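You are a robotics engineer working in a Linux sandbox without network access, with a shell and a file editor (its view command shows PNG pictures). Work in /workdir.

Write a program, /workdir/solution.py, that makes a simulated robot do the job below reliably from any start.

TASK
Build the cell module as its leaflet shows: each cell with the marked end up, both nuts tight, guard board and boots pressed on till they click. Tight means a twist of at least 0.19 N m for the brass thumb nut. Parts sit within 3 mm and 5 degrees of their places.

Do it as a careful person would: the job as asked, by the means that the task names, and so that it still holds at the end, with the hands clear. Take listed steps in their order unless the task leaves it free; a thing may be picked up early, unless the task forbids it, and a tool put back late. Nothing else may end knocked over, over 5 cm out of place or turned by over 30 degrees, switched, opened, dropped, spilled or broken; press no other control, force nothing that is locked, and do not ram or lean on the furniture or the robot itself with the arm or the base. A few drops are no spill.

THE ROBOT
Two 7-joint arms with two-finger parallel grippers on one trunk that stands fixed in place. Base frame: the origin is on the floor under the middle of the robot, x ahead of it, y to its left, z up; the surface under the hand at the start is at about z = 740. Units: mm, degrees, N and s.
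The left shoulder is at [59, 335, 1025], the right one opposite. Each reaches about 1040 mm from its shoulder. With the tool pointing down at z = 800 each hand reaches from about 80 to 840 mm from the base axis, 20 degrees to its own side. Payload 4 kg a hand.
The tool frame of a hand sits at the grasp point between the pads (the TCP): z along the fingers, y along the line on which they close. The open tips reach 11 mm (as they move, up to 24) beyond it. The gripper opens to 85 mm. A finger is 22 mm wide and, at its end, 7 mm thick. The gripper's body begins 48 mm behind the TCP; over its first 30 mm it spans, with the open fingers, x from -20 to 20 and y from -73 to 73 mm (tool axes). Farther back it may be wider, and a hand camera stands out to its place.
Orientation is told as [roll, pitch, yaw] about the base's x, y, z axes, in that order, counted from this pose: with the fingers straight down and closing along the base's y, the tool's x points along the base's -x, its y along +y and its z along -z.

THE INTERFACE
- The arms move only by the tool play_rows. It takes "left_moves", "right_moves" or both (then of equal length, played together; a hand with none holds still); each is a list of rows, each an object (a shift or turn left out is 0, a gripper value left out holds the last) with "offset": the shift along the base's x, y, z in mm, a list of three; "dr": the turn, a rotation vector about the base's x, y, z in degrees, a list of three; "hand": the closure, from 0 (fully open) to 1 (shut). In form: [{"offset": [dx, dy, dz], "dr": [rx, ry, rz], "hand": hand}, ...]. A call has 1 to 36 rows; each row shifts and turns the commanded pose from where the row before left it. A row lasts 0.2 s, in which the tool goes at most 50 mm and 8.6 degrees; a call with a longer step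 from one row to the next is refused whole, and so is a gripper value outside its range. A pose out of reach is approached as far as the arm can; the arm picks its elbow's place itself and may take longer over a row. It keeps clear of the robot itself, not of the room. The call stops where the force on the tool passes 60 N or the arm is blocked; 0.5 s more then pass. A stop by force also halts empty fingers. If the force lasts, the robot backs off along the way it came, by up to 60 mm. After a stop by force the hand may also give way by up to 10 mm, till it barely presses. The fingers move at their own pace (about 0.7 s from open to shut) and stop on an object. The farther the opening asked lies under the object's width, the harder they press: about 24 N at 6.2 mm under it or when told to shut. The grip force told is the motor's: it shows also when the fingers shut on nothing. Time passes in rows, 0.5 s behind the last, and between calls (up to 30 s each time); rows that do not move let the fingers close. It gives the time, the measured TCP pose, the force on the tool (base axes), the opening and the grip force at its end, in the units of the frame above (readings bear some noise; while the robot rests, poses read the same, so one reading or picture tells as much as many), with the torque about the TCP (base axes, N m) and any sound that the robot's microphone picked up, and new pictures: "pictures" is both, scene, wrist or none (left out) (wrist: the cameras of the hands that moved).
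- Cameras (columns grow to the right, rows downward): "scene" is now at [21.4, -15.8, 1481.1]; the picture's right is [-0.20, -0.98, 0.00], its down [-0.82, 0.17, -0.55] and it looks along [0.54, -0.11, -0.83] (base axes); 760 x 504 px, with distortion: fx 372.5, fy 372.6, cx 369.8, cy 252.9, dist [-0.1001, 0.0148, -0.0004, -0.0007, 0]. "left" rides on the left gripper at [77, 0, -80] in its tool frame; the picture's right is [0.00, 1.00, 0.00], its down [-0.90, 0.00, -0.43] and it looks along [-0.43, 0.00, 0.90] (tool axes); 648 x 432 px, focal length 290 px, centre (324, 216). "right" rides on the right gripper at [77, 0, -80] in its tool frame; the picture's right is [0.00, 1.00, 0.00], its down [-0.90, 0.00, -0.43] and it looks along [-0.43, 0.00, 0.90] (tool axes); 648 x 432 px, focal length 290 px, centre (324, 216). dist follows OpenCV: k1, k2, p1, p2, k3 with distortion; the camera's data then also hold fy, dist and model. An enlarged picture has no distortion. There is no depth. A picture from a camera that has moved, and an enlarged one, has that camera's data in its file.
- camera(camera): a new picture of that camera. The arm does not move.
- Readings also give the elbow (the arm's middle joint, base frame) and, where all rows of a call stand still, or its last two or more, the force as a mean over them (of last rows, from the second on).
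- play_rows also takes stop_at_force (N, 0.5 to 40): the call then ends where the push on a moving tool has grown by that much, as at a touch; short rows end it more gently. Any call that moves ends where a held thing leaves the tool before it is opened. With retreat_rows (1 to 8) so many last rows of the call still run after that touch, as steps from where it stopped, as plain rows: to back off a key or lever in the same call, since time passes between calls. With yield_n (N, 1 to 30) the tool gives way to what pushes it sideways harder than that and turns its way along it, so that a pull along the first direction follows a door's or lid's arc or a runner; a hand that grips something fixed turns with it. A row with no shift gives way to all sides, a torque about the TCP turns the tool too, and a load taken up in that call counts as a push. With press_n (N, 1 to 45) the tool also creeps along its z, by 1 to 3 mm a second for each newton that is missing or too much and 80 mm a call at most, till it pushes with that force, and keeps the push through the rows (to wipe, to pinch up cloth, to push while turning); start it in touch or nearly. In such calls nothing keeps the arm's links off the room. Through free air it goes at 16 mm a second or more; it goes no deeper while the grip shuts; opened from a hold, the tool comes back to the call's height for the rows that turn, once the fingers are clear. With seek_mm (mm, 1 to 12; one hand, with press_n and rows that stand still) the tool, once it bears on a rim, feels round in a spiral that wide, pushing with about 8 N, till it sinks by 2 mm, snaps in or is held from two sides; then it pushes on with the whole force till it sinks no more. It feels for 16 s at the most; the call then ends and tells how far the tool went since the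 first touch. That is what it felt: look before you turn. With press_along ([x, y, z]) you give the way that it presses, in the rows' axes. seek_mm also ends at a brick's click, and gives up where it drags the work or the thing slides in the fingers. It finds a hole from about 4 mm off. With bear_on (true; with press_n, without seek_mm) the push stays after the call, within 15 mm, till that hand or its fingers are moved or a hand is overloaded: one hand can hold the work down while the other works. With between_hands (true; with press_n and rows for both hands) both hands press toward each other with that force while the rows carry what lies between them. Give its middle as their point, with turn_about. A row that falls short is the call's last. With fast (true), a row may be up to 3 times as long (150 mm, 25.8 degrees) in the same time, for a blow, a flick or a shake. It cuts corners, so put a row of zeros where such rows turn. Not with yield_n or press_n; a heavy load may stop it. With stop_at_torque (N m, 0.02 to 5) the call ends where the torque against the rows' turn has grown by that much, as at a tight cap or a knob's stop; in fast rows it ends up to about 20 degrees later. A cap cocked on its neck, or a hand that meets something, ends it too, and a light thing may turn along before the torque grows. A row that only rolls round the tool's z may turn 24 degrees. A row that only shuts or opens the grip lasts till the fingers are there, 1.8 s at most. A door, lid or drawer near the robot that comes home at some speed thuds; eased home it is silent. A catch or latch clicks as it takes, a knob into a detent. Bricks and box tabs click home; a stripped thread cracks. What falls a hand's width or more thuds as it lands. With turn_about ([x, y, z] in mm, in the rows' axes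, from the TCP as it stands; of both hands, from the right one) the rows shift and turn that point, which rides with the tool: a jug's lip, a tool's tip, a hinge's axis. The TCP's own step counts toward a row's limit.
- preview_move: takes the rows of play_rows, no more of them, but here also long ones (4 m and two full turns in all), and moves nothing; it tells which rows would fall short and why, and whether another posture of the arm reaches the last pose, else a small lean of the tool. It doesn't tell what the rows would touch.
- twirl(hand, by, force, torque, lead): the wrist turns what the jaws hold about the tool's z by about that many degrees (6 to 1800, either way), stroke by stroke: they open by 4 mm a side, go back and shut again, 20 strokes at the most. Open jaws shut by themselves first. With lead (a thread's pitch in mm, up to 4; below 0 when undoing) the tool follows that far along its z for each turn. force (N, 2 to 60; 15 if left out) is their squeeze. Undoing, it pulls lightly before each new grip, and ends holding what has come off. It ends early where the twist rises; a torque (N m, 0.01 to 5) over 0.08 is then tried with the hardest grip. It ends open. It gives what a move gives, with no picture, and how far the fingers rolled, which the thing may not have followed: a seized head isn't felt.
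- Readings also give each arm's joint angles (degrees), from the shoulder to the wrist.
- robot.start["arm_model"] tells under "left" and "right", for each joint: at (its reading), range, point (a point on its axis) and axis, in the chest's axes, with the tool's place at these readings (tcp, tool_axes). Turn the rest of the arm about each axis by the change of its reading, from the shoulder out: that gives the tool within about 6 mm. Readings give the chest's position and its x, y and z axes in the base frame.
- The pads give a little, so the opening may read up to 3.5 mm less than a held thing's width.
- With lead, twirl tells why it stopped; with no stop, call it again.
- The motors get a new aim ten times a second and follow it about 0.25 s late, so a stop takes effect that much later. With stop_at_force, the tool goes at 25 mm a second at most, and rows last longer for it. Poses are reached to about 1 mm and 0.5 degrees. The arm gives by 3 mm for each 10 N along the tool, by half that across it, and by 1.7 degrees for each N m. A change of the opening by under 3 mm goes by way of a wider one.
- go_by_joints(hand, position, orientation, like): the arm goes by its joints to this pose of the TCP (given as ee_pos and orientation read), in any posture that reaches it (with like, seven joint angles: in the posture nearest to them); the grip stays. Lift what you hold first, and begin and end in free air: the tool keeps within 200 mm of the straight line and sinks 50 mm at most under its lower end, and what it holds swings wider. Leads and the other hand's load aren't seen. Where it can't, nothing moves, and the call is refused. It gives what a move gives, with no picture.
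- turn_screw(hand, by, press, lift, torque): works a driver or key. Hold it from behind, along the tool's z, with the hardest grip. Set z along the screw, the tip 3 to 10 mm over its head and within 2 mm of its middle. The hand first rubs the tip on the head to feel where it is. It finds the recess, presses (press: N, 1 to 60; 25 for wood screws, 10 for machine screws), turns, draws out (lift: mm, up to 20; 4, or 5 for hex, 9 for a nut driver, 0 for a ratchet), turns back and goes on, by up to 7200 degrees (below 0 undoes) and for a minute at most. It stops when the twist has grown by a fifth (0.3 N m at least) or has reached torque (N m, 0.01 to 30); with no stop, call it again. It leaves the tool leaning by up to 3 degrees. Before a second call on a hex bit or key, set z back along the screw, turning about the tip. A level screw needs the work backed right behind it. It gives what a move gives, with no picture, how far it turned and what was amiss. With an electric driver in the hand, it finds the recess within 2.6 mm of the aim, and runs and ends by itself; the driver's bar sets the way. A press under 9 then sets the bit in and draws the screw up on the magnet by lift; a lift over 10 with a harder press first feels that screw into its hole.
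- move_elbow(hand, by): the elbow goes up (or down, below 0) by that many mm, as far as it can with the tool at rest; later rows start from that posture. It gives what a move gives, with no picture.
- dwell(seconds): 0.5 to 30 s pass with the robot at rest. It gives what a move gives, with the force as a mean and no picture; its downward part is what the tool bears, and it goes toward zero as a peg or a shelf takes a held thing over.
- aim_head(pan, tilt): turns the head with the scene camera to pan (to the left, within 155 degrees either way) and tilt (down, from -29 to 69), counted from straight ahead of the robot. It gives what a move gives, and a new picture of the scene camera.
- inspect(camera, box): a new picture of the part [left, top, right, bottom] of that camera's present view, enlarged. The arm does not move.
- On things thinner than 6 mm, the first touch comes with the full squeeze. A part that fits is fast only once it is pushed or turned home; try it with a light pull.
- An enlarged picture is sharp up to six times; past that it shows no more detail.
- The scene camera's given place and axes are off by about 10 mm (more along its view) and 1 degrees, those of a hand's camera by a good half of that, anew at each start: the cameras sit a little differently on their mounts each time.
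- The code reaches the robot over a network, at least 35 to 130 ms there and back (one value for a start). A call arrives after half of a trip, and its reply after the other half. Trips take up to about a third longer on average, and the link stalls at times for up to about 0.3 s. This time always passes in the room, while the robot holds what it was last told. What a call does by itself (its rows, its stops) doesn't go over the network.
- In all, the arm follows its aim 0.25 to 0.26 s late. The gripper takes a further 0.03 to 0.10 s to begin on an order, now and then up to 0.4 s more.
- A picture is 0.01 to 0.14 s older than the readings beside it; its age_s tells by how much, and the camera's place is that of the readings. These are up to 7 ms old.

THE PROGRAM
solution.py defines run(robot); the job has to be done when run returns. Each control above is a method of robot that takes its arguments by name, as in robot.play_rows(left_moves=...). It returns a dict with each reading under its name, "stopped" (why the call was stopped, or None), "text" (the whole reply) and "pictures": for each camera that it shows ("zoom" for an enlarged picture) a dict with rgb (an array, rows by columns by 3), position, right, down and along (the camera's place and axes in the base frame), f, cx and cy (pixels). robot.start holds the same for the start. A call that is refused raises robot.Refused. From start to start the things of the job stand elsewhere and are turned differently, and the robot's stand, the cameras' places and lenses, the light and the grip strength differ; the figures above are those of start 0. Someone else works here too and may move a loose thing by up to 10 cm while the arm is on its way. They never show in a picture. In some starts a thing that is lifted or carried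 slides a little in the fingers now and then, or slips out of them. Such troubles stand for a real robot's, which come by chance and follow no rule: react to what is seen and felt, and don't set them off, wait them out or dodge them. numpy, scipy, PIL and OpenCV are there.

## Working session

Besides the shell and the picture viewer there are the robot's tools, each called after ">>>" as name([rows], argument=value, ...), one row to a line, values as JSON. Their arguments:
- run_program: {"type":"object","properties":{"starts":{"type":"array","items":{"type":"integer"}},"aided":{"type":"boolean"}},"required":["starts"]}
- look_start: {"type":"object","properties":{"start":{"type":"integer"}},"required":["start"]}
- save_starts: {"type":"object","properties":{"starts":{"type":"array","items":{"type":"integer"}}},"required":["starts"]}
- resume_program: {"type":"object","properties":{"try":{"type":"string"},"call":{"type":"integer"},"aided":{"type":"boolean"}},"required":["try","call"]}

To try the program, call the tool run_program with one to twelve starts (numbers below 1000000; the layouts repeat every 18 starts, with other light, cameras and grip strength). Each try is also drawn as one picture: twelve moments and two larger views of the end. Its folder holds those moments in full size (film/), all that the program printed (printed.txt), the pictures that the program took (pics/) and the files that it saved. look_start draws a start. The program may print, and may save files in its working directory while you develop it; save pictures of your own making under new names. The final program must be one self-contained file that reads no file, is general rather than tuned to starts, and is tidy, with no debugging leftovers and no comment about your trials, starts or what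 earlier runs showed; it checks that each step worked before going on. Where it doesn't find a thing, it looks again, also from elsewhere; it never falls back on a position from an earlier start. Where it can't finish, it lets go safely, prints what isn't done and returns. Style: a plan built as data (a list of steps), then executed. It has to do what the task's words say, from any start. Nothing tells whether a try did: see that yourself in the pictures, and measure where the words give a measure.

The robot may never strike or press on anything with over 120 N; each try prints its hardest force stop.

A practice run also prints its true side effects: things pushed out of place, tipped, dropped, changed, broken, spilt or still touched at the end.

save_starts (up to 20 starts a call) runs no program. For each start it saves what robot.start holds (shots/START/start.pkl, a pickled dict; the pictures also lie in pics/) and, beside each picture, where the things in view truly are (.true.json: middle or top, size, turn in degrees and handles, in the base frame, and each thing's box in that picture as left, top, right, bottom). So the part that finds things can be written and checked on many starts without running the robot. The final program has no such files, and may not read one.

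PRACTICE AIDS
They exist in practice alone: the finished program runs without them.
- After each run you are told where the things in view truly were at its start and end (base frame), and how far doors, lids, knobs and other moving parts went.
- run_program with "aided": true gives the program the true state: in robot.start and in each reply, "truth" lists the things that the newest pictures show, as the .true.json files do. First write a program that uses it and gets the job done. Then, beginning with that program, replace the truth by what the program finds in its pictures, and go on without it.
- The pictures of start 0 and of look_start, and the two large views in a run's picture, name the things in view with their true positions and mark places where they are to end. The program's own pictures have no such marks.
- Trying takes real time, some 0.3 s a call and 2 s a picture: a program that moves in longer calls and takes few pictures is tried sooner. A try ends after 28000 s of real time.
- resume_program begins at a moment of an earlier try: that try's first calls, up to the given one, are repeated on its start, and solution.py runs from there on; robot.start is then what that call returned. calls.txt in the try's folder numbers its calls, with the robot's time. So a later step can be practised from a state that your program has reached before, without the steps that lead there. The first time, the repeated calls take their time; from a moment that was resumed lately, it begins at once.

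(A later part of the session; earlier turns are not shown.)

```bash
cd /workdir && cat src/d_robot.py src/f_grips.py
```

```text
# ---------------------------------------------------------------- the robot

DOWN = np.diag([-1.0, 1, -1])
FOCAL, HALF_PICTURE, WIDE_BOX = 290, np.array([324, 216]), (122, 0, 527, 270)
WIDE_SIGHT = CAMERA_MOUNT @ pose(axes=rot(15.6 * X))
PICK_PLAY, RELEASE_PLAY = 10, 5
WRIST = Model(None, 7, [rod(82, -145, -97), rod(102, -360, -137), box(29, 40, -126, -80, None, -41.5),
                        box(41, 36, -121, -79, None, 82.5), box(38, 36, -131, -97, None, 54), box(49, 98, -175, -137, None, 56.5)])


def tip_reach(opening):
    """How far the finger tips reach beyond the TCP."""
    return np.sqrt(57.15 ** 2 - (opening / 2 - 4.8) ** 2) - 33


@lru_cache
def gripper(opening):
    """The palm and the fingers with their links, in the tool's frame."""
    pad, tip = opening / 2, tip_reach(opening)
    elbow = min(57 + 0.6 * pad, 71)
    blocks = [(22, pad, pad + 7.5, tip - 38, tip), (15, pad + 7.5, pad + 14, tip - 38, tip - 6.5),
              (28, pad, pad + 21.5, tip - 55, tip - 38), (28, pad + 21.5, (pad + 31 + elbow) / 2, tip - 70, tip - 43),
              (39, (pad + 6) / 2, pad + 15, tip - 70, tip - 40), (39, 0, elbow, -100, min(tip - 70, -50))]
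    return Model(None, 4, [box(across, outer - inner, back, front, None, 0, side * (inner + outer) / 2)
                           for across, inner, outer, back, front in blocks for side in (-1, 1)])


def line(start, offset, stride):
    """Poses from a start to an offset from it, at most a stride apart."""
    return shifted(start, np.linspace(0, 1, int(length(offset) / stride) + 2)[:, None] * offset)


class Trouble(Exception):
    """A step did not go as planned."""


class Rig:
    """The robot's controls and its newest readings."""

    def __init__(self, robot):
        self.robot, self.readings, self.sounds = robot, dict(robot.start), []
        self.head, self.camera = np.add(self.readings['chest position'], (20, 0, 455)), Camera()
        self.arms = [Arm(self, 'left', 1), Arm(self, 'right', -1)]
        self.cameras = [self.camera, *(arm.camera for arm in self.arms)]

    def call(self, control, **arguments):
        try:
            reply = getattr(self.robot, control)(**arguments)
        except self.robot.Refused as refusal:
            raise Trouble(f'{control} was refused: {refusal}') from None
        self.readings.update(reply)
        self.sounds += re.findall('snap|click|pop', str(reply.get('heard')))
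        return reply

    @property
    def latched(self):
        """Whether a catch was heard to take, and not to let go again."""
        return bool(self.sounds) and self.sounds[-1] != 'pop'

    def zoom(self, camera, box):
        return self.call('inspect', camera=camera, box=[int(side) for side in box])['pictures']['zoom']

    def overview(self, pan, tilt, boxes):
        self.call('aim_head', pan=float(pan), tilt=float(tilt))
        return [View(self.camera, self.zoom('scene', box)) for box in boxes]


class Arm:
    """One arm with its gripper and camera."""

    def __init__(self, rig, name, side):
        self.rig, self.name, self.side = rig, name, side
        self.camera = Camera()
        self.load = self.width = self.in_hand = self.origin = None
        model = rig.readings['arm_model'][name]
        joints = np.array([*model['point'][1::2], model['tcp']])
        self.shoulder = joints[0] + rig.readings['chest position']
        self.upper, self.fore, self.hand = length(np.diff(joints, axis=0))
        self.rest = pose(self.shoulder + (340, side * 170, 60), rot(side * 90 * Z) @ DOWN)

    def read(self, reading):
        return np.array(self.rig.readings[f'{self.name}_{reading}'], float)

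    @property
    def pose(self):
        return pose(self.read('ee_pos'), Rotation.from_euler('xyz', self.read('orientation'), degrees=True).as_matrix() @ DOWN)

    @property
    def opening(self):
        return float(self.read('opening'))

    @property
    def roll(self):
        """The last joint's angle; the two arms count it in mirrored ways."""
        return -self.side * self.read('joint angles')[6]

    def posture(self, tool):
        """Stretch of the arm, and bend and roll of the wrist, with the elbow up and a little outward."""
        along = tool[..., :3, 2]
        span = tool[..., :3, 3] - self.hand * along - self.shoulder
        stretch, ahead = length(span), unit(span)
        sideways = unit(np.cross(Z, ahead))
        foot = np.clip((self.upper ** 2 + stretch ** 2 - self.fore ** 2) / (2 * stretch), 0, self.upper)[..., None]
        upward = 0.94 * np.cross(ahead, sideways) + 0.34 * self.side * sideways
        forearm = span - ahead * foot - upward * np.sqrt(self.upper ** 2 - foot ** 2)
        roll = np.degrees(np.arctan2(dot(forearm, tool[..., :3, 1]), dot(forearm, tool[..., :3, 0])))
        return stretch, angle(forearm, along), roll

    def strain(self, tool):
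        """0 for an easy posture, 1 and more for one that is too near a joint's limit."""
        stretch, bend, roll = self.posture(tool)
        return np.maximum.reduce([0 * bend, (stretch - 670) / 52, (350 - stretch) / 70, (bend - 98) / 14,
                                  (45 - bend) / 22, (np.abs(roll) - 120) / 35])

    @property
    def outline(self):
        """Points all over the hand and what it holds, in the tool's frame."""
        load = [apply(self.in_hand, self.load.model.hull)] if self.load else []
        return np.vstack([gripper(round(self.opening)).hull, WRIST.hull, *load])

    def course(self, goal, stride=45):
        """The tool's poses from here to the goal, a row apart, rolling the way that the wrist allows."""
        start = self.pose
        lean = swing(start[:3, 2], goal[:3, 2])
        twist = rotvec((lean @ start[:3, :3]).T @ goal[:3, :3])[2]
        if gap(start, goal)[1] > 15:
            twist += 360 * np.round((self.roll - self.posture(goal)[2] - twist) / 360)
        count = int(max(gap(start, goal)[0] / stride, (length(rotvec(lean)) + abs(twist)) / 8.3)) + 1
        part = np.linspace(0, 1, count + 1)[:, None]
        return pose(start[:3, 3] + part * (goal - start)[:3, 3], rot(part * rotvec(lean)) @ start[:3, :3] @ rot(part * twist * Z))

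    def play(self, poses, opening=None, **options):
        """Plays the steps between the poses and returns the reply."""
        grip = {} if opening is None else {'hand': float(np.clip(1 - opening / 85, 0, 1))}
        rows = [{'offset': (b - a)[:3, 3].tolist(), 'dr': rotvec(b[:3, :3] @ a[:3, :3].T).tolist(), **grip}
                for a, b in zip(poses, poses[1:])]
        for first in range(0, len(rows), 36):
            reply = self.rig.call('play_rows', **{f'{self.name}_moves': rows[first:first + 36]}, **options)
            self.follow_load()
            if reply['stopped']:
                break
        return reply

    def follow_load(self):
        if self.load:
            self.load.pose = self.pose @ self.in_hand
            if self.opening < self.width - 6:
                lost, self.load = self.load, None
                raise Trouble(f'the {lost.kind} slipped out of the fingers')

    def follow(self, poses, opening=None):
        """Goes through free air along the poses and comes to rest at the last one."""
        for tolerance in (20, 4):
            stopped = self.play([*poses, poses[-1], poses[-1]], opening)['stopped']
            distance, turn = gap(self.pose, poses[-1])
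            if stopped or distance > tolerance or turn > tolerance:
                raise Trouble(f"the {self.name} arm fell short by {distance:.0f} mm ({stopped or 'out of reach'})")
            if distance < 4 and turn < 2:
                return
            poses = self.course(poses[-1])

    def move(self, goal, stride=45):
        self.follow(self.course(goal, stride))

    def approach(self, goal, tolerance):
        """Goes slowly to a pose among other things, and gives up where it touches them twice."""
        touches = 0
        for _ in range(4):
            if gap(goal, self.pose)[0] > tolerance and touches < 2:
                touches += bool(self.play(self.course(goal, 5), stop_at_force=6)['stopped'])
        if gap(goal, self.pose)[0] > tolerance + 2:
            raise Trouble(f'the {self.name} hand has met something')

    def press(self, direction, force, seconds, **options):
        """Creeps along a direction till it pushes with a force, having given way to any push from the side."""
        push = self.read('mean force')
        eased = shifted(self.pose, 0.2 * (push - direction * (push @ direction)) * (length(np.cross(push, direction)) > 1.5))
        return self.play([self.pose] + [eased] * int(np.clip(seconds / 0.2, 4, 36)), press_n=force, press_along=direction.tolist(), **options)

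    def set_fingers(self, opening):
        self.play([self.pose] * 4, opening)

    def take(self, item, width):
        """Shuts the fingers on an item."""
        self.set_fingers(width - 9)
        if not -4.5 < self.opening - width < 3:
            self.set_fingers(width + PICK_PLAY)
            raise Trouble(f'the fingers did not get hold of the {item.kind}')
        self.load, self.width, self.origin, self.in_hand = item, width, item.pose, inverse(self.pose) @ item.pose

    def holding_at(self, place):
        """The tool's pose with which the held part is at a place."""
        return place @ inverse(self.in_hand)

    def let_go(self, way):
        """Stops pushing, opens the fingers a little and draws back."""
        self.load = None
        self.play([self.pose, shifted(self.pose, 0.2 * self.read('mean force'))])
        self.set_fingers(self.width + RELEASE_PLAY)
        self.move(shifted(self.pose, 60 * way), 15)

    def view(self, item=None):
        """An enlarged picture that frames an item, or else all that lies ahead of the fingers."""
        mount, box = self.pose @ CAMERA_MOUNT, WIDE_BOX
        if item:
            local = apply(inverse(mount) @ item.pose, item.model.hull)
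            pixels = np.clip(FOCAL * local[:, :2] / np.maximum(local[:, 2:], 1), -HALF_PICTURE, HALF_PICTURE)
            half = HALF_PICTURE * np.clip((np.ptp(pixels, axis=0) / HALF_PICTURE).max() / 2 + 0.15, 0.3, 1)
            middle = np.clip((pixels.min(axis=0) + pixels.max(axis=0)) / 2 + HALF_PICTURE, half, 2 * HALF_PICTURE - half)
            box = *(middle - half), *(middle + half)
        return View(self.camera, self.rig.zoom(self.name, box), mount, gripper(round(self.opening)).solids.moved(self.pose))

    def viewpoints(self, target, heading, slant, distance):
        """Tool poses from which the camera looks at a target; first those that are easy and nearest to the wanted direction."""
        tilts = [(a, b, 0) for a, b in itertools.product(range(-48, 49, 8), repeat=2) if np.hypot(a, b) < 50]
        axes = (rot(tilts)[:, None] @ DOWN @ rot(np.arange(0, 360, 15)[:, None] * Z)).reshape(-1, 3, 3)
        tools = pose(target - distance * axes[:, :, 2], axes) @ inverse(WIDE_SIGHT)
        strain, lean = self.strain(tools), angle(tools[:, :3, 2], -Z)
        miss = angle(axes[:, :, 2], rot(heading * Z) @ rot(-slant * Y) @ -Z)
        order = np.argsort(3 * miss + 20 * strain + lean + np.abs(self.posture(tools)[2] - self.roll) / 20)
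        return tools[order[(strain[order] < 0.8) & (lean[order] < 45)]]



# ---------------------------------------------------------------- grips

Hold = namedtuple('Hold', 'height turn width bites cost', defaults=[0])
ACROSS, ALONG, ENDWISE = 0 * Z, 90 * Z, 90 * X
BOOT_HOLDS = [Hold(10, ACROSS, 18, (5, 2, -1)), Hold(10, ENDWISE, 20, (7, 4), 20)]
HOLDS = {
    'sensor': [Hold(35, ACROSS, 12, (4, 2, 0, -1, -2))],
    'cell': [*(Hold(height, ACROSS, 21, (6, 3, 0, -3)) for height in (55, 15)), Hold(35, ENDWISE, 70, (6, 2), 20)],
    'sleeve': [*(Hold(height, ACROSS, 16, (5, 2, 0, -2)) for height in (39, 11)), Hold(25, ENDWISE, 50, (5, 2), 20)],
    'holder': [Hold(6, ACROSS, 72, (4, 2.5)), Hold(20, ALONG, 34, (7, 5, 4, 3), 25)],
    'plate': [Hold(1, ACROSS, 56, (5, 1)), Hold(1, ALONG, 48, (5, 1), 3)],
    'cover': [Hold(22, ACROSS, 54, (7, 4)), Hold(31, ALONG, 30, (4, 2.5, 1.5, 0.5), 25)],
    'nut': [Hold(9, ACROSS, 25, (6, 3, 0)), Hold(7, ENDWISE, 14, (8, 4), 20)],
    'board': [Hold(14, ACROSS, 30, (3,)), Hold(14, ALONG, 44, (3, 1), 15), Hold(9, ALONG, 56, (5, 2), 30),
              Hold(9, ACROSS, 32, (5, 2), 30)],
    'red boot': BOOT_HOLDS,
    'black boot': BOOT_HOLDS,
}
EITHER_WAY_UP = ('sleeve', 'plate')
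FIRM_DEPTH, EASY, DETOUR = 6, 60, 25
ROOMS = ((1, -0.7, 30), (2, 1, 12), (4, 2, 4), (7, 2, 0))
Grip = namedtuple('Grip', 'tool width depth cost')
Move = namedtuple('Move', 'cost arm item grip pick place goal', defaults=[None] * 6)


@lru_cache
def grips(kind):
    """The ways to hold a part, best first: the tool's pose in its frame, leaning about the line on which the fingers close."""
    model, found = MODELS[kind], []
    across, back = np.mgrid[-11:11.1:0.5, 0:24:0.5].reshape(2, -1)
    for hold, lean in itertools.product(HOLDS[kind], sorted(range(-180, 180, 6), key=abs)):
        hand, tip = Solids.union([gripper(hold.width + 2).solids, WRIST.solids]), tip_reach(hold.width)
        pad = np.column_stack([across, np.full_like(back, hold.width / 2 - 0.02), tip - back])
        for rank, bite in enumerate(() if lean and hold.turn is ENDWISE else hold.bites):
            tool = pose(hold.height * Z, rot(hold.turn) @ rot(lean * Y) @ DOWN) @ pose((bite - tip) * Z)
            depth = np.minimum(11 - np.abs(across), back)[model.solids.distance(apply(tool, pad)) < 0].max(initial=0)
            if depth > 1 and hand.distance(apply(inverse(tool), np.vstack([model.hull, model.skin]))).min() > 0:
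                found.append(Grip(tool, hold.width, depth, hold.cost + 3 * rank + 3 * max(FIRM_DEPTH - depth, 0) ** 2))
    return sorted(found, key=cost_of)


def cost_of(option):
    return option.cost


def symmetries(kind):
    """The turns that leave a part as it was."""
    model = MODELS[kind]
    spins = pose(axes=rot(np.arange(0, 360, 10 if model.round else 180)[:, None] * Z))
    return np.vstack([spins, spins @ model.flip]) if kind in EITHER_WAY_UP else spins


def way_out(tool):
    """The direction nearest to straight up that runs along the pads."""
    across = tool[:3, 1]
    return unit(Z - across * across[2])


def awkwardness(arm, tools):
    """The cost of tool poses by the arm's posture and the tool's lean; infinite where they cannot be."""
    strain, lean = arm.strain(tools), angle(tools[:, :3, 2], -Z)
    crossing, slant = np.maximum(-arm.side * tools[:, 1, 3], 0), np.abs(tools[:, 2, 1])
    cost = 25 * strain ** 2 + lean / 4 + (crossing / 80) ** 2 + 10 * slant
    return np.where((strain < 1) & (lean < 62) & (slant < 0.65) & (crossing < 280), cost, np.inf)


def tightness(tool, width, play, relief):
    """The cost of the lack of room round a hand whose fingers open by a play; infinite where it has none."""
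    opened = gripper(width + play)
    points = apply(tool, np.vstack([gripper(width).hull, opened.hull, opened.skin, WRIST.hull, WRIST.skin[::2]]))
    if abs(tool[2, 1]) > 0.1:
        points = np.vstack([points + way_out(tool) * lift for lift in (0, 20, 45)])
    cost = np.inf
    for margin, headroom, penalty in ROOMS:
        if (points[:, 2] - relief.under(points, margin)).min() < headroom:
            break
        cost = penalty
    return cost


class Planner:
    """Chooses the part, the arm and the grip, and shuns the tool poses that were tried already."""

    def __init__(self, bench):
        self.bench, self.tried = bench, []

    def best_pose(self, tools, costs, width, play, relief, limit):
        """The least cost among some tool poses if it is under a limit, and which pose has it."""
        for tried in self.tried:
            costs = costs + 30 * (np.abs(tools - tried) < [0.4, 0.4, 0.4, 15]).all(axis=(1, 2))
        best = np.inf, 0
        for index in np.argsort(costs):
            if costs[index] >= min(limit, best[0]):
                break
            best = min(best, (costs[index] + tightness(tools[index], width, play, relief), index))
        return best

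    def direct(self, item, goal, relief, straight=False):
        """The easiest way to take an item to a goal in one grip; straight asks for the tool along the item's axis."""
        best, alike = Move(np.inf), symmetries(item.kind)
        for grip, arm in itertools.product(grips(item.kind), self.bench.rig.arms):
            if grip.cost >= best.cost or straight and grip.tool[2, 2] > -0.999:
                continue
            turns, spare = alike @ grip.tool, best.cost - grip.cost
            picks, places = awkwardness(arm, item.pose @ turns), awkwardness(arm, goal @ turns)
            if picks.min() + places.min() >= spare:
                continue
            picking, pick = self.best_pose(item.pose @ turns, picks, grip.width, PICK_PLAY, relief, spare - places.min())
            if picking < spare:
                placing, place = self.best_pose(goal @ turns, places, grip.width, RELEASE_PLAY, relief, spare - picking)
                best = min(best, Move(grip.cost + picking + placing, arm, item, grip, turns[pick], turns[place], goal), key=cost_of)
        return best

    def detours(self, item, relief, orientations, goal=None, straight=False):
        """Moves to free places from which an item can be taken on to the goal, or else be stood upright."""
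        for place in self.bench.free_places(item, orientations, relief):
            move = self.direct(item, place, relief)
            if move.cost < np.inf:
                onward = self.bench.free_places(item, [np.eye(3)], relief) if goal is None else [goal]
                costs = [self.direct(Item(item.kind, place), end, relief, straight).cost for end in onward]
                yield move._replace(cost=move.cost + DETOUR + min(costs, default=np.inf))

    def route(self, items, goal, straight):
        """The first move of the easiest way to get one of the items to a goal."""
        reliefs = {item: self.bench.relief(item) for item in items}
        moves = [self.direct(item, goal, reliefs[item], straight) for item in items]
        if min(map(cost_of, moves)) > EASY:
            for item in items:
                moves += self.detours(item, reliefs[item], level(180 if item.model.round else 30), goal, straight)
        if min(map(cost_of, moves)) == np.inf:
            for item in items:
                moves += self.detours(item, reliefs[item], level(60, [90], 360))
        if min(map(cost_of, moves)) == np.inf:
            raise Trouble(f'there is no way to grip the {items[0].kind}')
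        return min(moves, key=cost_of)
```

```bash
cd /workdir && cat src/e_bench.py src/b_models.py
```

```text
# ---------------------------------------------------------------- the bench

SURVEY = [(30, 170, -50, 25), (70, 60, 0, 25), (-230, 140, 20, 20), (-150, 30, 110, 25),
          (-180, 210, 200, 25), (80, 170, 160, 8), (40, 220, 80, 30)]
SCENE_TILES = [(x, y, x + 205, y + 136) for x in (175, 360) for y in (135, 255)]
SEARCH = [(x, y, 0) for y in (0, 260, -260) for x in (-300, -80, 140)] + [(-300, 500, 0), (-300, -500, 0), (0, 450, 0)]
SPARE = np.mgrid[-330:-50:20, -340:341:20, 0:1].reshape(3, -1).T
LANDMARKS = ('mat', 'base', 'cover', 'holder', 'cell', 'plate', 'nut')
LEDGES = (3, 14, 25, 36, 60, 85, 102)
TALLEST_LOOSE = TABLE + 78


class Bench:
    """What is known to be on the table, and how the arms get about over it."""

    def __init__(self, rig):
        self.rig, self.middle = rig, None
        self.things, self.module, self.module_lost = [], [], False

    @property
    def base(self):
        return self.module[0]

    @property
    def up(self):
        return self.base.pose[:3, 2]

    @property
    def complete(self):
        return not self.module_lost and not any(map(self.missing, KIT))

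    def loose(self, *kinds):
        return [thing for thing in self.things if thing.kind in kinds and thing not in self.module]

    def strays(self, kind):
        """Loose parts that lie on the module."""
        plate, back = self.base.model.solids.halves[0], inverse(self.base.pose)
        return [item for item in self.loose(kind) if (np.abs(apply(back, item.centre)) < plate)[:2].all()]

    def missing(self, kind):
        return KIT[kind].count - sum(thing.kind == kind for thing in self.things)

    def build_in(self, item, seat):
        item.pose = self.base.pose @ seat
        self.module.append(item)

    def relief(self, but=None):
        return Relief(solids_of(self.things, but))

    def free_places(self, item, orientations, relief):
        """For each orientation, the handiest pose in which a part would rest on level ground with room all round."""
        handy = np.array([470, np.clip(item.centre[1], -220, 220), TABLE])
        spots = self.middle + SPARE
        spots = spots[np.argsort(length(spots - handy) + 3 * relief.under(spots, 70))]
        for axes in orientations:
            places = pose(spots, axes) @ pose(-item.model.middle)
            points = apply(places, item.model.hull)
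            floors = relief.under(points).min(axis=1)
            for index in np.flatnonzero(relief.under(points, 20).max(axis=1) < np.minimum(floors + 1.5, TABLE + 9))[:1]:
                yield shifted(places[index], (floors[index] - points[index, :, 2].min()) * Z)

    def travel(self, arm, goal, opening=None):
        """Takes an arm up, over everything and down to a pose, with the other arm out of the way."""
        for other in self.rig.arms:
            if other is not arm and goal is not arm.rest and gap(other.pose, other.rest)[0] > 30:
                self.travel(other, other.rest)
        course = arm.course(goal)
        points = apply(course, arm.outline)
        lack = np.maximum(self.relief(arm.load).under(points, 30), TALLEST_LOOSE) + 12 - points[..., 2]
        course[:, 2, 3] = np.maximum(course[:, 2, 3], (course[:, 2, 3] + lack.max(axis=1)).max())
        rise, descent = (line(a, (b - a)[:3, 3], 35) for a, b in ((arm.pose, course[0]), (course[-1], goal)))
        arm.follow([*rise, *course, *descent], opening)

    def park(self):
        for arm in self.rig.arms:
            if gap(arm.pose, arm.rest)[0] > 30:
                self.travel(arm, arm.rest)

    def tour(self, arm, sights, distance):
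        """Views of targets, each from about the wanted heading and slant."""
        views, relief = [], self.relief()
        for target, heading, slant in sights:
            tools = arm.viewpoints(target, heading * arm.side, slant, distance)[:200]
            points = apply(tools, np.vstack([gripper(85).hull[::4], WRIST.hull]))
            clear = (points[..., 2] > np.maximum(relief.under(points, 15), TALLEST_LOOSE) + 12).all(axis=1)
            for tool in tools[clear][:1]:
                self.travel(arm, tool, 85)
                views.append(arm.view())
        return views

    def spot_mat(self):
        """Roughly where the kit's mat lies."""
        for pan in (0, 25, -25):
            views = self.rig.overview(pan, 52, [(130, 90, 630, 422)])
            balance_colours(views)
            finder = Finder(views, 620 * X, np.array([400, 700]))
            blue = cv2.morphologyEx(finder.layer(2)[MODELS['mat'].key], cv2.MORPH_CLOSE, np.ones((3, 3)))
            for outline in cv2.findContours(blue, cv2.RETR_EXTERNAL, cv2.CHAIN_APPROX_SIMPLE)[0]:
                middle, sides, _ = cv2.minAreaRect(np.float32(outline * finder.GRID + finder.corner))
                if np.abs(sorted(sides) / MODELS['mat'].solids.halves[0, :2] - 2).max() < 0.4:
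                    return np.append(middle, TABLE)
        raise Trouble('the kit is not in sight')

    def survey(self):
        """A finder for the whole work place, with pictures from the head and from both hands."""
        self.park()
        sight = self.middle - 70 * X - self.rig.head
        views = self.rig.overview(np.degrees(np.arctan2(sight[1], sight[0])), 90 - angle(sight, -Z), SCENE_TILES)
        for arm in self.rig.arms:
            views += self.tour(arm, [(self.middle + (x, y * arm.side, 15), heading, slant) for x, y, heading, slant in SURVEY], 350)
        return Finder(views, self.middle - 35 * X, np.array([355, 420]))

    def first_survey(self):
        """Calibrates the cameras and finds everything."""
        self.park()
        self.middle = self.spot_mat()
        finder, landmarks = self.survey(), []
        views = list(finder.views)
        balance_colours(views)
        calibrate_mounts(views, self.middle)
        for kind in LANDMARKS:
            landmarks += finder.find(kind, KIT[kind].count, landmarks, ['upright'])
        for _ in range(2):
            refine([[item] for item in landmarks], views, landmarks, cameras=self.rig.cameras)
        finder.layers.clear()
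        self.take_stock(finder)
        if self.module:
            for arm in self.rig.arms[::-1]:
                views += self.tour(arm, [(self.base.pose[:3, 3] + 20 * Z, heading, 35) for heading in (0, -90, 180, 90)], 240)
            for _ in range(2):
                refine([self.module] + [[item] for item in self.loose(*HOLDS)], views, self.things, cameras=self.rig.cameras)
        self.review()
        if not self.module:
            raise Trouble('the base is not in sight')

    def take_stock(self, finder, suspect=None, **options):
        """Refits what the finder's views show, forgets what is no longer there and finds what is missing."""
        views = finder.views

        def is_shown(thing):
            return thing is suspect or sum(view.shows(view.project(thing.centre)[0], 20) for view in views) > 2

        if self.module and is_shown(self.base):
            self.fit_module(views, (12, 8, 6, *FAR), LOOSE)
        for item in filter(is_shown, self.loose(*HOLDS)):
            refine([[item]], views, self.things, FAR)
            if not is_there(item, views, self.things):
                self.things.remove(item)
        if self.module_lost:
            for base in finder.find('base', 1, self.loose(*MODELS), doubt=0.7):
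                for item in self.module[::-1]:
                    item.pose = base.pose @ inverse(self.base.pose) @ item.pose
                self.fit_module(views, FAR, LOOSE)
        for kind in filter(self.missing, KIT):
            found = finder.find(kind, self.missing(kind), self.things, **options)
            if found and kind == 'mat':
                flat = pose((*found[0].pose[:2, 3], TABLE), swing(found[0].pose[:3, 2], Z) @ found[0].pose[:3, :3])
                found += [Item(name, flat @ place) for name, place in SURROUNDINGS.items()]
                refine([[item] for item in found[1:]], views, found, FAR, SLIDING)
            self.things += found
        self.module = self.module or self.loose('base')

    def fit_module(self, views, reaches, slack):
        """Refits the module, and notes whether its edges are where they should be."""
        refine([self.module], views, self.things, reaches, slack)
        edges, _, samples = np.array([agreement(item, views, self.things) for item in self.module]).T
        self.module_lost = edges @ samples < 0.28 * samples.sum() - 20

    def track_module(self, arm):
        """Refits the module to a picture from a hand that is over it, and returns the views."""
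        views = [arm.view(self.base)]
        self.fit_module(views, NEAR, SLIDING)
        if self.module_lost:
            raise Trouble('the module is no longer where it was')
        return views

    def look_round(self, place, suspect=None):
        """Takes stock of a place from close by, on the table and on what stands there."""
        target, views = np.append(place[:2], TABLE + 25), []
        for arm in self.rig.arms:
            if arm.side * target[1] > -120:
                views += self.tour(arm, [(target, heading, 30) for heading in (0, -72, -144, 144, 72)], 300)
        self.take_stock(Finder(views, target, 160), suspect, heights=LEDGES, doubt=0.25)

    def review(self, suspect=None):
        """Looks at a doubtful part, and then farther and farther round for as long as something is missing."""
        if suspect:
            self.look_round(suspect.centre, suspect)
        if self.module and not self.complete:
            self.look_round(self.base.centre)
        if not self.complete:
            known = list(self.things)
            self.take_stock(self.survey())
            for item in self.loose(*HOLDS):
                if item not in known:
                    self.look_round(item.centre, item)
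        for offset in SEARCH:
            if not self.complete:
                self.look_round(self.middle + offset)

# ---------------------------------------------------------------- the kit

COLOURS = [None, 'teal', 'red', 'yellow', 'brass', 'copper', 'green', 'blue', 'black', 'dark', 'white', 'grey', 'metal']
COLUMNS, ROWS, POSTS = (-42, -14, 14, 42), (-21, 21), (-72, 72)
SOCKETS = list(itertools.product(COLUMNS, ROWS))
TERMINALS = {'red': (101, -26), 'black': (-101, -26)}


def boot(colour):
    return Model(colour, 1.5, [rod(18, 0, 18.1, colour, dome=0.8, slopes=(38, 90)),
                               rod(10.6, 5, 21, colour, dome=0.8, slopes=(0, 38)), rod(7.5, 0, 0)])


MODELS = {
    'mat': Model('blue', 8, [box(330, 580, 0, 6, 'blue'), box(263, 101, 6, 18, 'grey', -6.5, 216),
                             box(30, 60, 6, 14, None, 11, -92), *(box(38, 34, 6, 16, None, 11, y) for y in (4, 89)),
                             *(rod(5, 6, 22, None, -122, y) for y in (-241, -175))]),
    'bin': Model('grey', 8, [box(322, 465, 0, 85, 'grey')]),
    'shirts': Model('blue', 20, [box(350, 290, 0, 30, 'blue')]),
    'leaflet': Model('yellow', 6, [box(320, 420, 0, 10, None, 114, 120), box(62, 147, 10, 10, 'metal'),
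                                   box(38, 110, 10, 10, 'yellow'), box(24, 36, 10, 10), rod(14, 10, 10, 'red', -17.5, -64.5)]),
    'base': Model('red', 4, [box(230, 100, 0, 11, 'metal'), box(112.2, 71.8, 11, 33.5, 'black'), rod(10, 33.5, 33.5),
                             *(rod(23.4, 33.5, 33.5, None, x, y) for x, y in SOCKETS),
                             *(rod(5.6, 11, 110.5, None, x, dome=2.7) for x in POSTS),
                             *(rod(20.6, 11, 15.2, colour, *at) for colour, at in TERMINALS.items()),
                             *(rod(6, 15.2, 30.7, None, *at, dome=2.9) for at in TERMINALS.values())]),
    'cover': Model('yellow', 4, [box(172, 54, 20, 26, 'yellow'), box(30, 8, 26, 35, 'black'),
                                 *(box(104, 14, 9, 20, None, 0, y) for y in (-20, 20)),
                                 *(rod(17, 0, 20, None, x) for x in POSTS), *(rod(7.4, 26, 26, None, x) for x in POSTS)]),
    'holder': Model('black', 4, [box(113, 72, 0, 12, 'black'), box(168, 26, 0, 12, 'black'),
                                 *(rod(6, 12, 29, 'black', x, dome=2.9) for x in COLUMNS),
                                 *(rod(22, 12, 12, None, x, y) for x, y in SOCKETS),
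                                 *(rod(7, 12, 12, None, x) for x in POSTS)]),
    'cell': Model('teal', 2.5, [rod(21, 0, 70, 'teal'), rod(17.6, 70, 70, 'red'), rod(8.4, 70, 70), rod(17.6, 0, 0, 'metal')]),
    'plate': Model('copper', 3, [box(48, 56, 0, 2, 'copper'), *(rod(7.5, 2, 2, None, x) for x in (-14, 14))]),
    'board': Model('green', 2.5, [box(22, 3, 0, 8), box(56, 32, 8, 9.6, 'green'), box(44, 30, 9.6, 18, 'metal'),
                                  box(36, 20, 18, 18, 'grey')]),
    'sensor': Model('yellow', 1.5, [rod(7, 0, 28, 'metal'), rod(12, 28, 46, 'yellow')]),
    'nut': Model('brass', 2, [rod(15, 0, 4), rod(25, 4, 14, 'brass'), rod(6.2, 14, 14), rod(7, 0, 0)]),
    'red boot': boot('red'),
    'black boot': boot('dark'),
    'sleeve': Model('white', 2, [rod(16, 0, 50, 'white'), rod(7.6, 50, 50), rod(7.6, 0, 0)]),
}

SURROUNDINGS = {'bin': pose((0, -563.5, 0)), 'shirts': pose((0, 465, 0))}
IN_TRAY = ('cell', 'sensor')

TUMBLED = [rot(heading * Z) @ rot(tilt * Y) for tilt in range(0, 181, 15)
           for heading in spread(180, 15 / max(np.sin(np.radians(tilt)), 0.01))]


def level(step, rolls=(0,), turn=180):
    """Orientations of a part that lies flat, or is rolled about its long side."""
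    return [rot(yaw * Z) @ rot(roll * X) for yaw in range(0, turn, step) for roll in rolls]


Stock = namedtuple('Stock', 'count orientations heights sure', defaults=[0.46])
KIT = {
    'mat': Stock(1, level(2, turn=360), [0], 0.3),
    'leaflet': Stock(1, [rot(yaw * Z) @ rot(-61 * Y) for yaw in range(-30, 31, 2)], [-2]),
    'base': Stock(1, level(4, turn=360), [3]),
    'cover': Stock(1, level(5), [4]),
    'holder': Stock(1, level(5), [4]),
    'cell': Stock(8, TUMBLED, [4]),
    'plate': Stock(2, level(10), [3, 16]),
    'board': Stock(1, level(10, (-28, 0, 28)), [6]),
    'sensor': Stock(1, TUMBLED, [3]),
    'nut': Stock(2, TUMBLED, [3]),
    'red boot': Stock(1, TUMBLED, [3]),
    'black boot': Stock(1, TUMBLED, [3]),
    'sleeve': Stock(2, TUMBLED, [3]),
}
```

```bash
cd /workdir && cat src/c_vision.py
```

```text
# ---------------------------------------------------------------- pictures

CAMERA_MOUNT = pose((77, 0, -80), rot(-25.5 * Y) @ rot(90 * Z))
FAR, NEAR = (5, 4, 3, 2, 1.2, 0.8), (3, 2, 1.2, 0.8)
LOOSE, SLIDING = (20, 20, 20, 30, 30, 30), (10, 10, 0.02, 0.01, 0.01, 5)
STANCES = ('upright', 'lying', 'leaning')
HUES = {'red': (-20, 11, 0.4), 'copper': (11, 29, 0.35), 'brass': (29, 48, 0.35), 'yellow': (41, 62, 0.35),
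        'green': (105, 158, 0.28), 'teal': (158, 195, 0.2), 'blue': (200, 225, 0.25)}


class Item:
    """A thing on the table or in the module."""

    def __init__(self, kind, frame):
        self.kind, self.pose, self.model = kind, frame, MODELS[kind]

    @property
    def centre(self):
        return apply(self.pose, self.model.middle)

    @property
    def solids(self):
        return self.model.solids.moved(self.pose)

    def has_room(self, things, leeway=0):
        """Whether it keeps out of the table and the other things. It may stand in the mat's tray."""
        core = apply(self.pose, self.model.core)
        firm = solids_of(thing for thing in things if thing.kind != 'mat' or self.kind not in IN_TRAY)
        return core[:, 2].min() > TABLE - 2 - leeway and firm.near(self.centre, self.model.radius).distance(core).min() > -0.5 - leeway


def solids_of(things, but=None):
    return Solids.union(thing.solids for thing in things if thing is not but)


class Camera:
    """What is learnt about a camera: how it sits on its mount, and its colour cast."""

    def __init__(self):
        self.correction = np.eye(4)
        self.balance = np.ones(3, np.float32)


class View:
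    """A picture with the place of its camera."""

    def __init__(self, camera, picture, mount=None, blockers=Solids.union([])):
        self.camera, self.rgb, self.blockers = camera, picture['rgb'], blockers
        axes = Rotation.from_matrix(np.column_stack([picture[k] for k in ('right', 'down', 'along')])).as_matrix()
        self.given = pose(picture['position'], axes) if mount is None else mount
        self.f, self.centre = picture['f'], np.array([picture['cx'], picture['cy']]) - 0.5
        self.size = np.array(self.rgb.shape[1::-1])

    @property
    def frame(self):
        return self.given @ self.camera.correction

    @property
    def eye(self):
        return self.frame[:3, 3]

    def project(self, points):
        """Pixels and depths of points."""
        local = apply(inverse(self.frame), points)
        depth = np.maximum(local[..., 2], 1)
        return local[..., :2] * (self.f / depth[..., None]) + self.centre, depth

    def plane(self, corner, scale):
        """The mapping to pixels from a level grid with this corner and spacing."""
        to_ray = self.frame[:3, :3].T @ np.column_stack([X * scale, Y * scale, corner - self.eye])
        return np.array([[self.f, 0, self.centre[0]], [0, self.f, self.centre[1]], [0, 0, 1]]) @ to_ray

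    def shows(self, pixels, margin=2):
        return ((pixels > margin) & (pixels < self.size - 1 - margin)).all(axis=-1)

    @cached_property
    def tones(self):
        """Log brightness and two colour differences: edges look alike in light and in shade."""
        logs = np.log(cv2.GaussianBlur(self.rgb.astype(np.float32), (0, 0), 0.7) + 25)
        return logs @ np.float32([[0.3, 0.5, 0.2], [0.8, -0.8, 0], [0.4, 0.4, -0.8]]).T

    @cached_property
    def colours(self):
        """For each pixel, one bit for each of COLOURS that it may be."""
        smooth = cv2.GaussianBlur(self.rgb, (0, 0), 0.7) * self.camera.balance
        hue, strength, value = cv2.split(cv2.cvtColor(smooth, cv2.COLOR_RGB2HSV))
        masks = {name: ((hue - low) % 360 < high - low) & (strength > least) & (strength * value > 0.09)
                 for name, (low, high, least) in HUES.items()}
        patch = np.ones((int(26 * self.f / (self.eye[2] - TABLE)) | 1,) * 2)
        masks['black'] = (value < 0.55) & (strength * value < 0.1)
        masks['grey'] = (value > 0.42) & (strength < 0.25)
        masks['metal'] = masks['grey'] | masks['black'] | masks['blue']
        masks['dark'] = masks['black'] & (value < 0.72 * cv2.morphologyEx(value, cv2.MORPH_CLOSE, patch))
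        masks['white'] = masks['grey'] & (value > np.maximum(1.22 * cv2.morphologyEx(value, cv2.MORPH_OPEN, patch), 1))
        return sum(masks[name].astype(np.uint16) << bit for bit, name in enumerate(COLOURS) if name)


Matches = namedtuple('Matches', 'points normals errors weights samples')
Agreement = namedtuple('Agreement', 'edges colours samples')


def in_sight(item, view, points, facing, others):
    """Indices of those points of an item that the view shows."""
    samples = np.flatnonzero(facing & view.shows(view.project(points)[0]))
    if len(samples) == 0:
        return samples
    sight = item.centre + unit(view.eye - item.centre) * np.arange(0, 300, 20)[:, None]
    nearby = Solids.union([others, view.blockers]).near(sight, item.model.radius + 12)
    return samples[~Solids.union([item.solids, nearby]).hides(points[samples], view.eye)]


def match_edges(item, view, reach, others):
    """Looks across each visible edge of an item, up to reach mm, for the edge in the picture."""
    model, eye = item.model, view.eye
    local, facing = model.outline(apply(inverse(item.pose), eye))
    points = apply(item.pose, local)
    samples = in_sight(item, view, points + unit(eye - points) * np.minimum(model.limbs, 3)[:, None], facing, others)
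    if len(samples) < 8:
        return None
    points = points[samples]
    pixels = view.project(points)[0]
    normals = unit(np.cross(model.tangents[samples] @ item.pose[:3, :3].T, points - eye))
    across = unit((normals @ view.frame[:3, :3])[:, :2])
    scale = dot(view.project(points + 0.1 * normals)[0] - pixels, across) / 0.1
    span = max(reach * np.median(scale), 2.0)
    steps = np.arange(-np.ceil(span) - 2, np.ceil(span) + 2.1, 0.5)
    line = pixels[:, None] + across[:, None] * steps[:, None]
    strips = np.array([cv2.remap(view.tones, (line + side * across[:, None, ::-1] * [1, -1]).astype(np.float32), None,
                                 cv2.INTER_LINEAR, borderMode=cv2.BORDER_REPLICATE) for side in (-1.2, 0, 1.2)])
    slope = length((strips[:, :, 2:] - strips[:, :, :-2]).mean(axis=0))
    slope *= slope ** 2 / (slope ** 2 + 0.7 * length(strips[2] - strips[0])[:, 1:-1] ** 2 + 1e-9)
    left, middle, right, steps = slope[:, :-2], slope[:, 1:-1], slope[:, 2:], steps[2:-2]
    merit = ((middle >= left) & (middle > right)) * middle / (middle + 0.08) * np.exp(-0.7 * (steps / span) ** 2)
    row, best = np.arange(len(samples)), merit.argmax(axis=1)
    left, middle, right = left[row, best], middle[row, best], right[row, best]
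    found = steps[best] + 0.25 * np.clip((right - left) / np.maximum(2 * middle - left - right, 1e-6), -1, 1)
    weights = (merit[row, best] > 0) * middle ** 2 / (middle ** 2 + 0.025 ** 2)
    return Matches(points, normals * scale[:, None], found, weights, samples)


def refine(groups, views, things, reaches=NEAR, slack=LOOSE, axes=np.eye(3), cameras=()):
    """Fits groups of items, each moving as one body, and the mounts of the given cameras to the edges in the views.

    things may hide them; slack is how far a group may be off, in mm along the three axes and in degrees about them.
    """
    others = {item: solids_of(things, item) for group in groups for item in group}
    prior = np.concatenate([np.tile(slack, len(groups)), np.tile(LOOSE, len(cameras))]) ** -2.0
    total = np.zeros(len(prior))
    for reach in reaches:
        blocks = []
        for (index, group), view in itertools.product(enumerate(groups), views):
            for found in filter(None, (match_edges(item, view, reach, others[item]) for item in group)):
                rows = np.zeros((len(found.errors), len(prior) // 6, 2, 3))
                rows[:, index] = sensitivity(found, group[0].centre) @ axes
                if view.camera in cameras:
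                    rows[:, len(groups) + cameras.index(view.camera)] = -sensitivity(found, view.eye) @ view.frame[:3, :3]
                noise = np.hypot(0.5, 0.25 * reach * length(found.normals))
                blocks.append((rows.reshape(len(noise), -1) / noise[:, None], found.errors / noise, found.weights))
        if not blocks:
            return
        rows, errors, weights = map(np.concatenate, zip(*blocks))
        step = np.zeros(len(prior))
        for width in (3, 2, 1.5, 1):
            trust = weights / (1 + ((errors - rows @ step) / width) ** 2) ** 2
            step = np.linalg.solve(rows.T @ (rows * trust[:, None]) + np.diag(prior), rows.T @ (errors * trust) - prior * total)
        total += step
        for group, change in zip(groups, step.reshape(-1, 6)):
            motion = pose(group[0].centre + axes @ change[:3], rot(axes @ change[3:])) @ pose(-group[0].centre)
            for item in group:
                item.pose = motion @ item.pose
        for camera, change in zip(cameras, step.reshape(-1, 6)[len(groups):]):
            camera.correction = camera.correction @ pose(change[:3], rot(change[3:]))


def sensitivity(found, pivot):
    """By how many pixels each matched edge moves for a millimetre of shift and a degree of turn about a pivot."""
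    return np.stack([found.normals, np.radians(np.cross(found.points - pivot, found.normals))], axis=1)


def table_features(view, middle):
    """Corner features of a view laid flat on the table: places there, descriptors and rays."""
    axes, scale = view.frame[:3, :3], 0.8
    corners = (np.array([[0, 0], [1, 0], [0, 1], [1, 1]]) * view.size - view.centre) / view.f
    rays = np.column_stack([corners, np.ones(4)]) @ axes.T
    ground = view.eye + rays * ((TABLE + 20 - view.eye[2]) / np.minimum(rays[:, 2:], -0.2))
    low, high = (np.clip(end, middle - 480, middle + 480) for end in (ground.min(axis=0), ground.max(axis=0)))
    to_ray = axes.T @ np.column_stack([X * scale, Y * scale, [low[0], low[1], TABLE + 20] - view.eye])
    to_pixel = np.array([[view.f, 0, view.centre[0]], [0, view.f, view.centre[1]], [0, 0, 1]]) @ to_ray
    grey = np.uint8(255 * (cv2.cvtColor(view.rgb, cv2.COLOR_RGB2GRAY) / 255) ** 0.7)
    size = tuple(int(side) + 16 for side in (high - low)[:2] / scale)
    flat, inside = (cv2.warpPerspective(image, to_pixel, size, flags=cv2.INTER_LINEAR | cv2.WARP_INVERSE_MAP, borderMode=mode)
                    for image, mode in ((grey, cv2.BORDER_REPLICATE), (np.ones_like(grey), cv2.BORDER_CONSTANT)))
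    sift = cv2.SIFT_create(contrastThreshold=0.015)
    spots = {(*k.pt, k.size, k.octave) for k in sift.detect(flat, cv2.erode(inside, np.ones((15, 15)))) if k.size < 20}
    spots, descriptors = sift.compute(flat, [cv2.KeyPoint(x, y, width, 0, 0, octave) for x, y, width, octave in sorted(spots)])
    spots = np.reshape([(k.pt[0] - 0.25, k.pt[1] - 0.25, 1) for k in spots], (-1, 3))
    return spots[:, :2] * scale + low[:2], descriptors, unit(spots @ to_ray.T)


def calibrate_mounts(views, middle):
    """Finds the camera corrections with which the rays to the same features meet."""
    cameras = list(dict.fromkeys(view.camera for view in views))
    features = [table_features(view, middle) for view in views]
    pairs = []
    for (i, a), (j, b) in itertools.combinations(enumerate(features), 2):
        if length(views[i].eye - views[j].eye) < 20 or min(len(a[0]), len(b[0])) < 2:
            continue
        close = np.uint8(length(a[0][:, None] - b[0]) < 70)
        for best in cv2.BFMatcher().knnMatch(a[1], b[1], 2, mask=close):
            if len(best) == 2 and best[0].distance < min(220, 0.75 * best[1].distance):
                pairs.append((i, j, a[2][best[0].queryIdx], b[2][best[0].trainIdx]))
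    first, second, first_ray, second_ray = map(np.array, zip(*pairs))
    given, owner = np.array([view.given for view in views]), [cameras.index(view.camera) for view in views]

    def corrections(values):
        return pose(values.reshape(-1, 6)[:, :3], rot(values.reshape(-1, 6)[:, 3:] / 10))

    def misses(values):
        frames = given @ corrections(values)[owner]
        a, b = frames[first], frames[second]
        normal = unit(np.cross(dot(a[:, :3, :3], first_ray[:, None]), dot(b[:, :3, :3], second_ray[:, None])))
        return np.append(dot(b[:, :3, 3] - a[:, :3, 3], normal), 0.02 * values)

    values = np.zeros(6 * len(cameras))
    for width in (5, 2, 1, 0.5, 0.25):
        values = least_squares(misses, values, loss='cauchy', f_scale=width, max_nfev=30).x
    for camera, correction in zip(cameras, corrections(values)):
        camera.correction = correction


def balance_colours(views):
    """Scales each camera's colours so that the table comes out a neutral grey of 1."""
    for camera in {view.camera for view in views}:
        pixels = np.concatenate([view.rgb[::6, ::6].reshape(-1, 3) for view in views if view.camera is camera]) + 1.0
        weakest = pixels.min(axis=1)
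        camera.balance = np.float32(1 / np.median(pixels[weakest > 0.68 * np.percentile(weakest, 85)], axis=0))


def agreement(item, views, things):
    """How well an item's edges and its colours agree with the views, each from 0 to 1, and how many edge samples are in sight."""
    edges, colours, hits = [], [], []
    model, others = item.model, solids_of(things, item)
    skin, normals = apply(item.pose, model.skin), model.normals @ item.pose[:3, :3].T
    for view in views:
        found = match_edges(item, view, 1, others)
        if found is None:
            continue
        edges.append(found.weights * np.exp(-found.errors ** 2 / (0.8 + 0.3 * dot(found.normals, found.normals))))
        samples = in_sight(item, view, skin, (dot(normals, unit(view.eye - skin)) > 0.3) & (model.colours > 0), others)
        column, row = np.round(view.project(skin[samples])[0]).astype(int).T
        colours.append(model.colours[samples])
        hits.append(view.colours[row, column] >> shaded(model.colours, normals)[samples] & 1)
    if not edges:
        return Agreement(0, 0, 0)
    edges, colours, hits = map(np.concatenate, (edges, colours, hits))
    shares = [(hits[colours == colour].sum() + 1) / (np.sum(colours == colour) + 2) for colour in {*colours, model.key}]
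    return Agreement(edges.sum() / (len(edges) + 20), (np.mean(shares) + min(shares)) / 2, len(edges))


def shaded(colours, normals):
    """White shows as such only where the light falls on it."""
    return np.where((colours == COLOURS.index('white')) & (normals[:, 2] < 0.6), COLOURS.index('grey'), colours)


def quality(item, views, things):
    return np.prod(agreement(item, views, things)[:2])


def is_there(item, views, things):
    """Whether the views show an item as it is thought to be, a cell with the right end up."""
    others = [thing for thing in things if thing is not item]
    edges, colours, _ = agreement(item, views, others)
    if item.kind == 'cell' and quality(Item('cell', item.pose @ item.model.flip), views, others) > 1.3 * edges * colours:
        return False
    return edges * (colours + 0.6) > 0.4


def stance_of(frame):
    return 'upright' if abs(frame[2, 2]) > 0.99 else 'lying' if abs(frame[2, 2]) < 0.1 else 'leaning'


class Finder:
    """Finds parts in a region by the share of the views that see each colour at each place in space."""

    GRID = 2.5

    def __init__(self, views, middle, half):
        self.views, self.corner = views, middle[:2] - half
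        self.size = tuple(int(2 * side / self.GRID) for side in np.broadcast_to(half, 2))
        self.layers = {}

    def layer(self, level):
        """For each colour and each place at one height, the percentage of the views that see it there."""
        if level not in self.layers:
            counts = np.zeros((len(COLOURS), *self.size[::-1]), np.uint8)
            for view in self.views:
                bits = cv2.warpPerspective(view.colours | 1, view.plane((*self.corner, TABLE + level * self.GRID), self.GRID),
                                           self.size, flags=cv2.INTER_NEAREST | cv2.WARP_INVERSE_MAP)
                for colour, count in enumerate(counts):
                    count += bits & 1 << colour > 0
            self.layers[level] = np.uint8(counts * (100 / np.float32(counts[0] + 0.4)))
        return self.layers[level]

    @staticmethod
    def template(model, axes):
        """Places round a turned model's middle, the colour to be seen at each, and its weight."""
        normals = model.normals @ axes.T
        bare = (normals[:, 2] > -0.2) & (model.colours > 0) & ~model.solids.hides(model.skin, 5000 * axes[2])
        points, normals = (model.skin[bare] - model.middle) @ axes.T, normals[bare]
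        colours, key = shaded(model.colours[bare], normals), points[model.colours[bare] == model.key]
        shares = {colour: np.sum(colours == colour) ** 0.15 for colour in set(colours) if COLOURS[colour] not in ('grey', 'metal')}
        rows = []
        for colour, share in shares.items():
            picked = np.random.default_rng(0).permutation(np.flatnonzero(colours == colour))[:int(20 + model.radius / 3)]
            rows += [(points[i] - normals[i] * (1, 1, 0), colour, share / sum(shares.values()) / len(picked)) for i in picked]
        outward = ring(1, 0.4 / (1 + model.radius / 100))
        for out in outward:
            rows.append((key[np.argmax(key @ (out + 0.1 * Z) - 0.05 * length(key[:, :2]))] + out * (4 + model.radius / 60),
                         model.key, -0.5 / len(outward)))
        return rows

    def score(self, model, axes, height):
        total = np.zeros(self.size[::-1], np.float32)
        rows, columns = total.shape
        for point, colour, weight in self.template(model, axes):
            x, y, level = np.round((point + Z * (height - TABLE)) / self.GRID).astype(int)
            if abs(x) < columns and abs(y) < rows:
                total[max(-y, 0):rows - y, max(-x, 0):columns - x] += (
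                    np.float32(weight / 100) * self.layer(level)[colour, max(y, 0):rows + y, max(x, 0):columns + x])
        return total

    def guesses(self, model, frames, known):
        """For the likeliest places in turn, poses that a part may have there; frames are the heights and orientations to try."""
        spots = np.dstack(np.meshgrid(*map(np.arange, self.size))) * self.GRID + self.corner
        floor = Relief(solids_of(known)).under(spots)
        scores = np.array([np.float16(self.score(model, frame[:3, :3], frame[2, 3]) * (floor < frame[2, 3] + 3)) for frame in frames])
        best = scores.max(axis=0).astype(np.float32)
        while best.max() > 0.15:
            row, column = np.unravel_index(best.argmax(), best.shape)
            away = length(spots - spots[row, column])
            best *= np.where(away < 6 + model.radius / 10, 0, np.where(away < 6 + model.radius, 0.7, 1))
            patch = slice(max(row - 2, 0), row + 3), slice(max(column - 2, 0), column + 3)
            around, poses = scores[(..., *patch)].reshape(len(frames), -1), []
            for index in np.argsort(-around.max(axis=1)):
                frame = shifted(frames[index], (*spots[patch].reshape(-1, 2)[around[index].argmax()], 0)) @ pose(-model.middle)
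                if all(model.turn_between(frame, other) > 600 / model.radius for other in poses):
                    poses.append(frame)
                if len(poses) > 90 / model.radius:
                    break
            yield poses

    def settle(self, item, known):
        """The part fitted to the views from a guess, either way up, with its quality."""
        refine([[item]], self.views, known, (16, 12, 12, 8, 8, 6) if item.model.radius > 100 else (8, 6), SLIDING)
        refine([[item]], self.views, known, FAR)
        trials = [item]
        if item.model.round:
            trials.append(Item(item.kind, item.pose @ item.model.flip))
            refine([[trial] for trial in trials], self.views, known)
        return max(((trial.has_room(known) * quality(trial, self.views, known) * (1 + 0.05 * trial.pose[2, 2]), trial)
                    for trial in trials), key=lambda pair: pair[0])

    def find(self, kind, count, known, stances=STANCES, heights=None, doubt=0.45):
        """Up to count parts of a kind that are none of the known things, the best ones first."""
        model, stock, sure, likely = MODELS[kind], KIT[kind], [], []
        frames = [pose(Z * (TABLE + height - ((model.hull - model.middle) @ axes[2]).min()), axes)
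                  for height in heights or stock.heights for axes in stock.orientations]
        for pool in filter(None, ([frame for frame in frames if stance_of(frame) == stance] for stance in stances)):
            places = ([item for item in (Item(kind, frame) for frame in poses) if item.has_room(known + sure, 4)]
                      for poses in itertools.islice(self.guesses(model, pool, known + sure), 100))
            for place in itertools.islice(filter(None, places), count - len(sure) + 5):
                merit, item = max((self.settle(item, known + sure) for item in place), key=lambda pair: pair[0])
                if merit > stock.sure and stance_of(item.pose) != 'leaning':
                    sure.append(item)
                elif merit > (1 - doubt) * stock.sure:
                    likely.append((merit, item))
                if len(sure) == count:
                    return sure
        for _, item in sorted(likely, key=lambda pair: -pair[0]):
            if len(sure) < count and item.has_room(sure):
                sure.append(item)
        return sure
```

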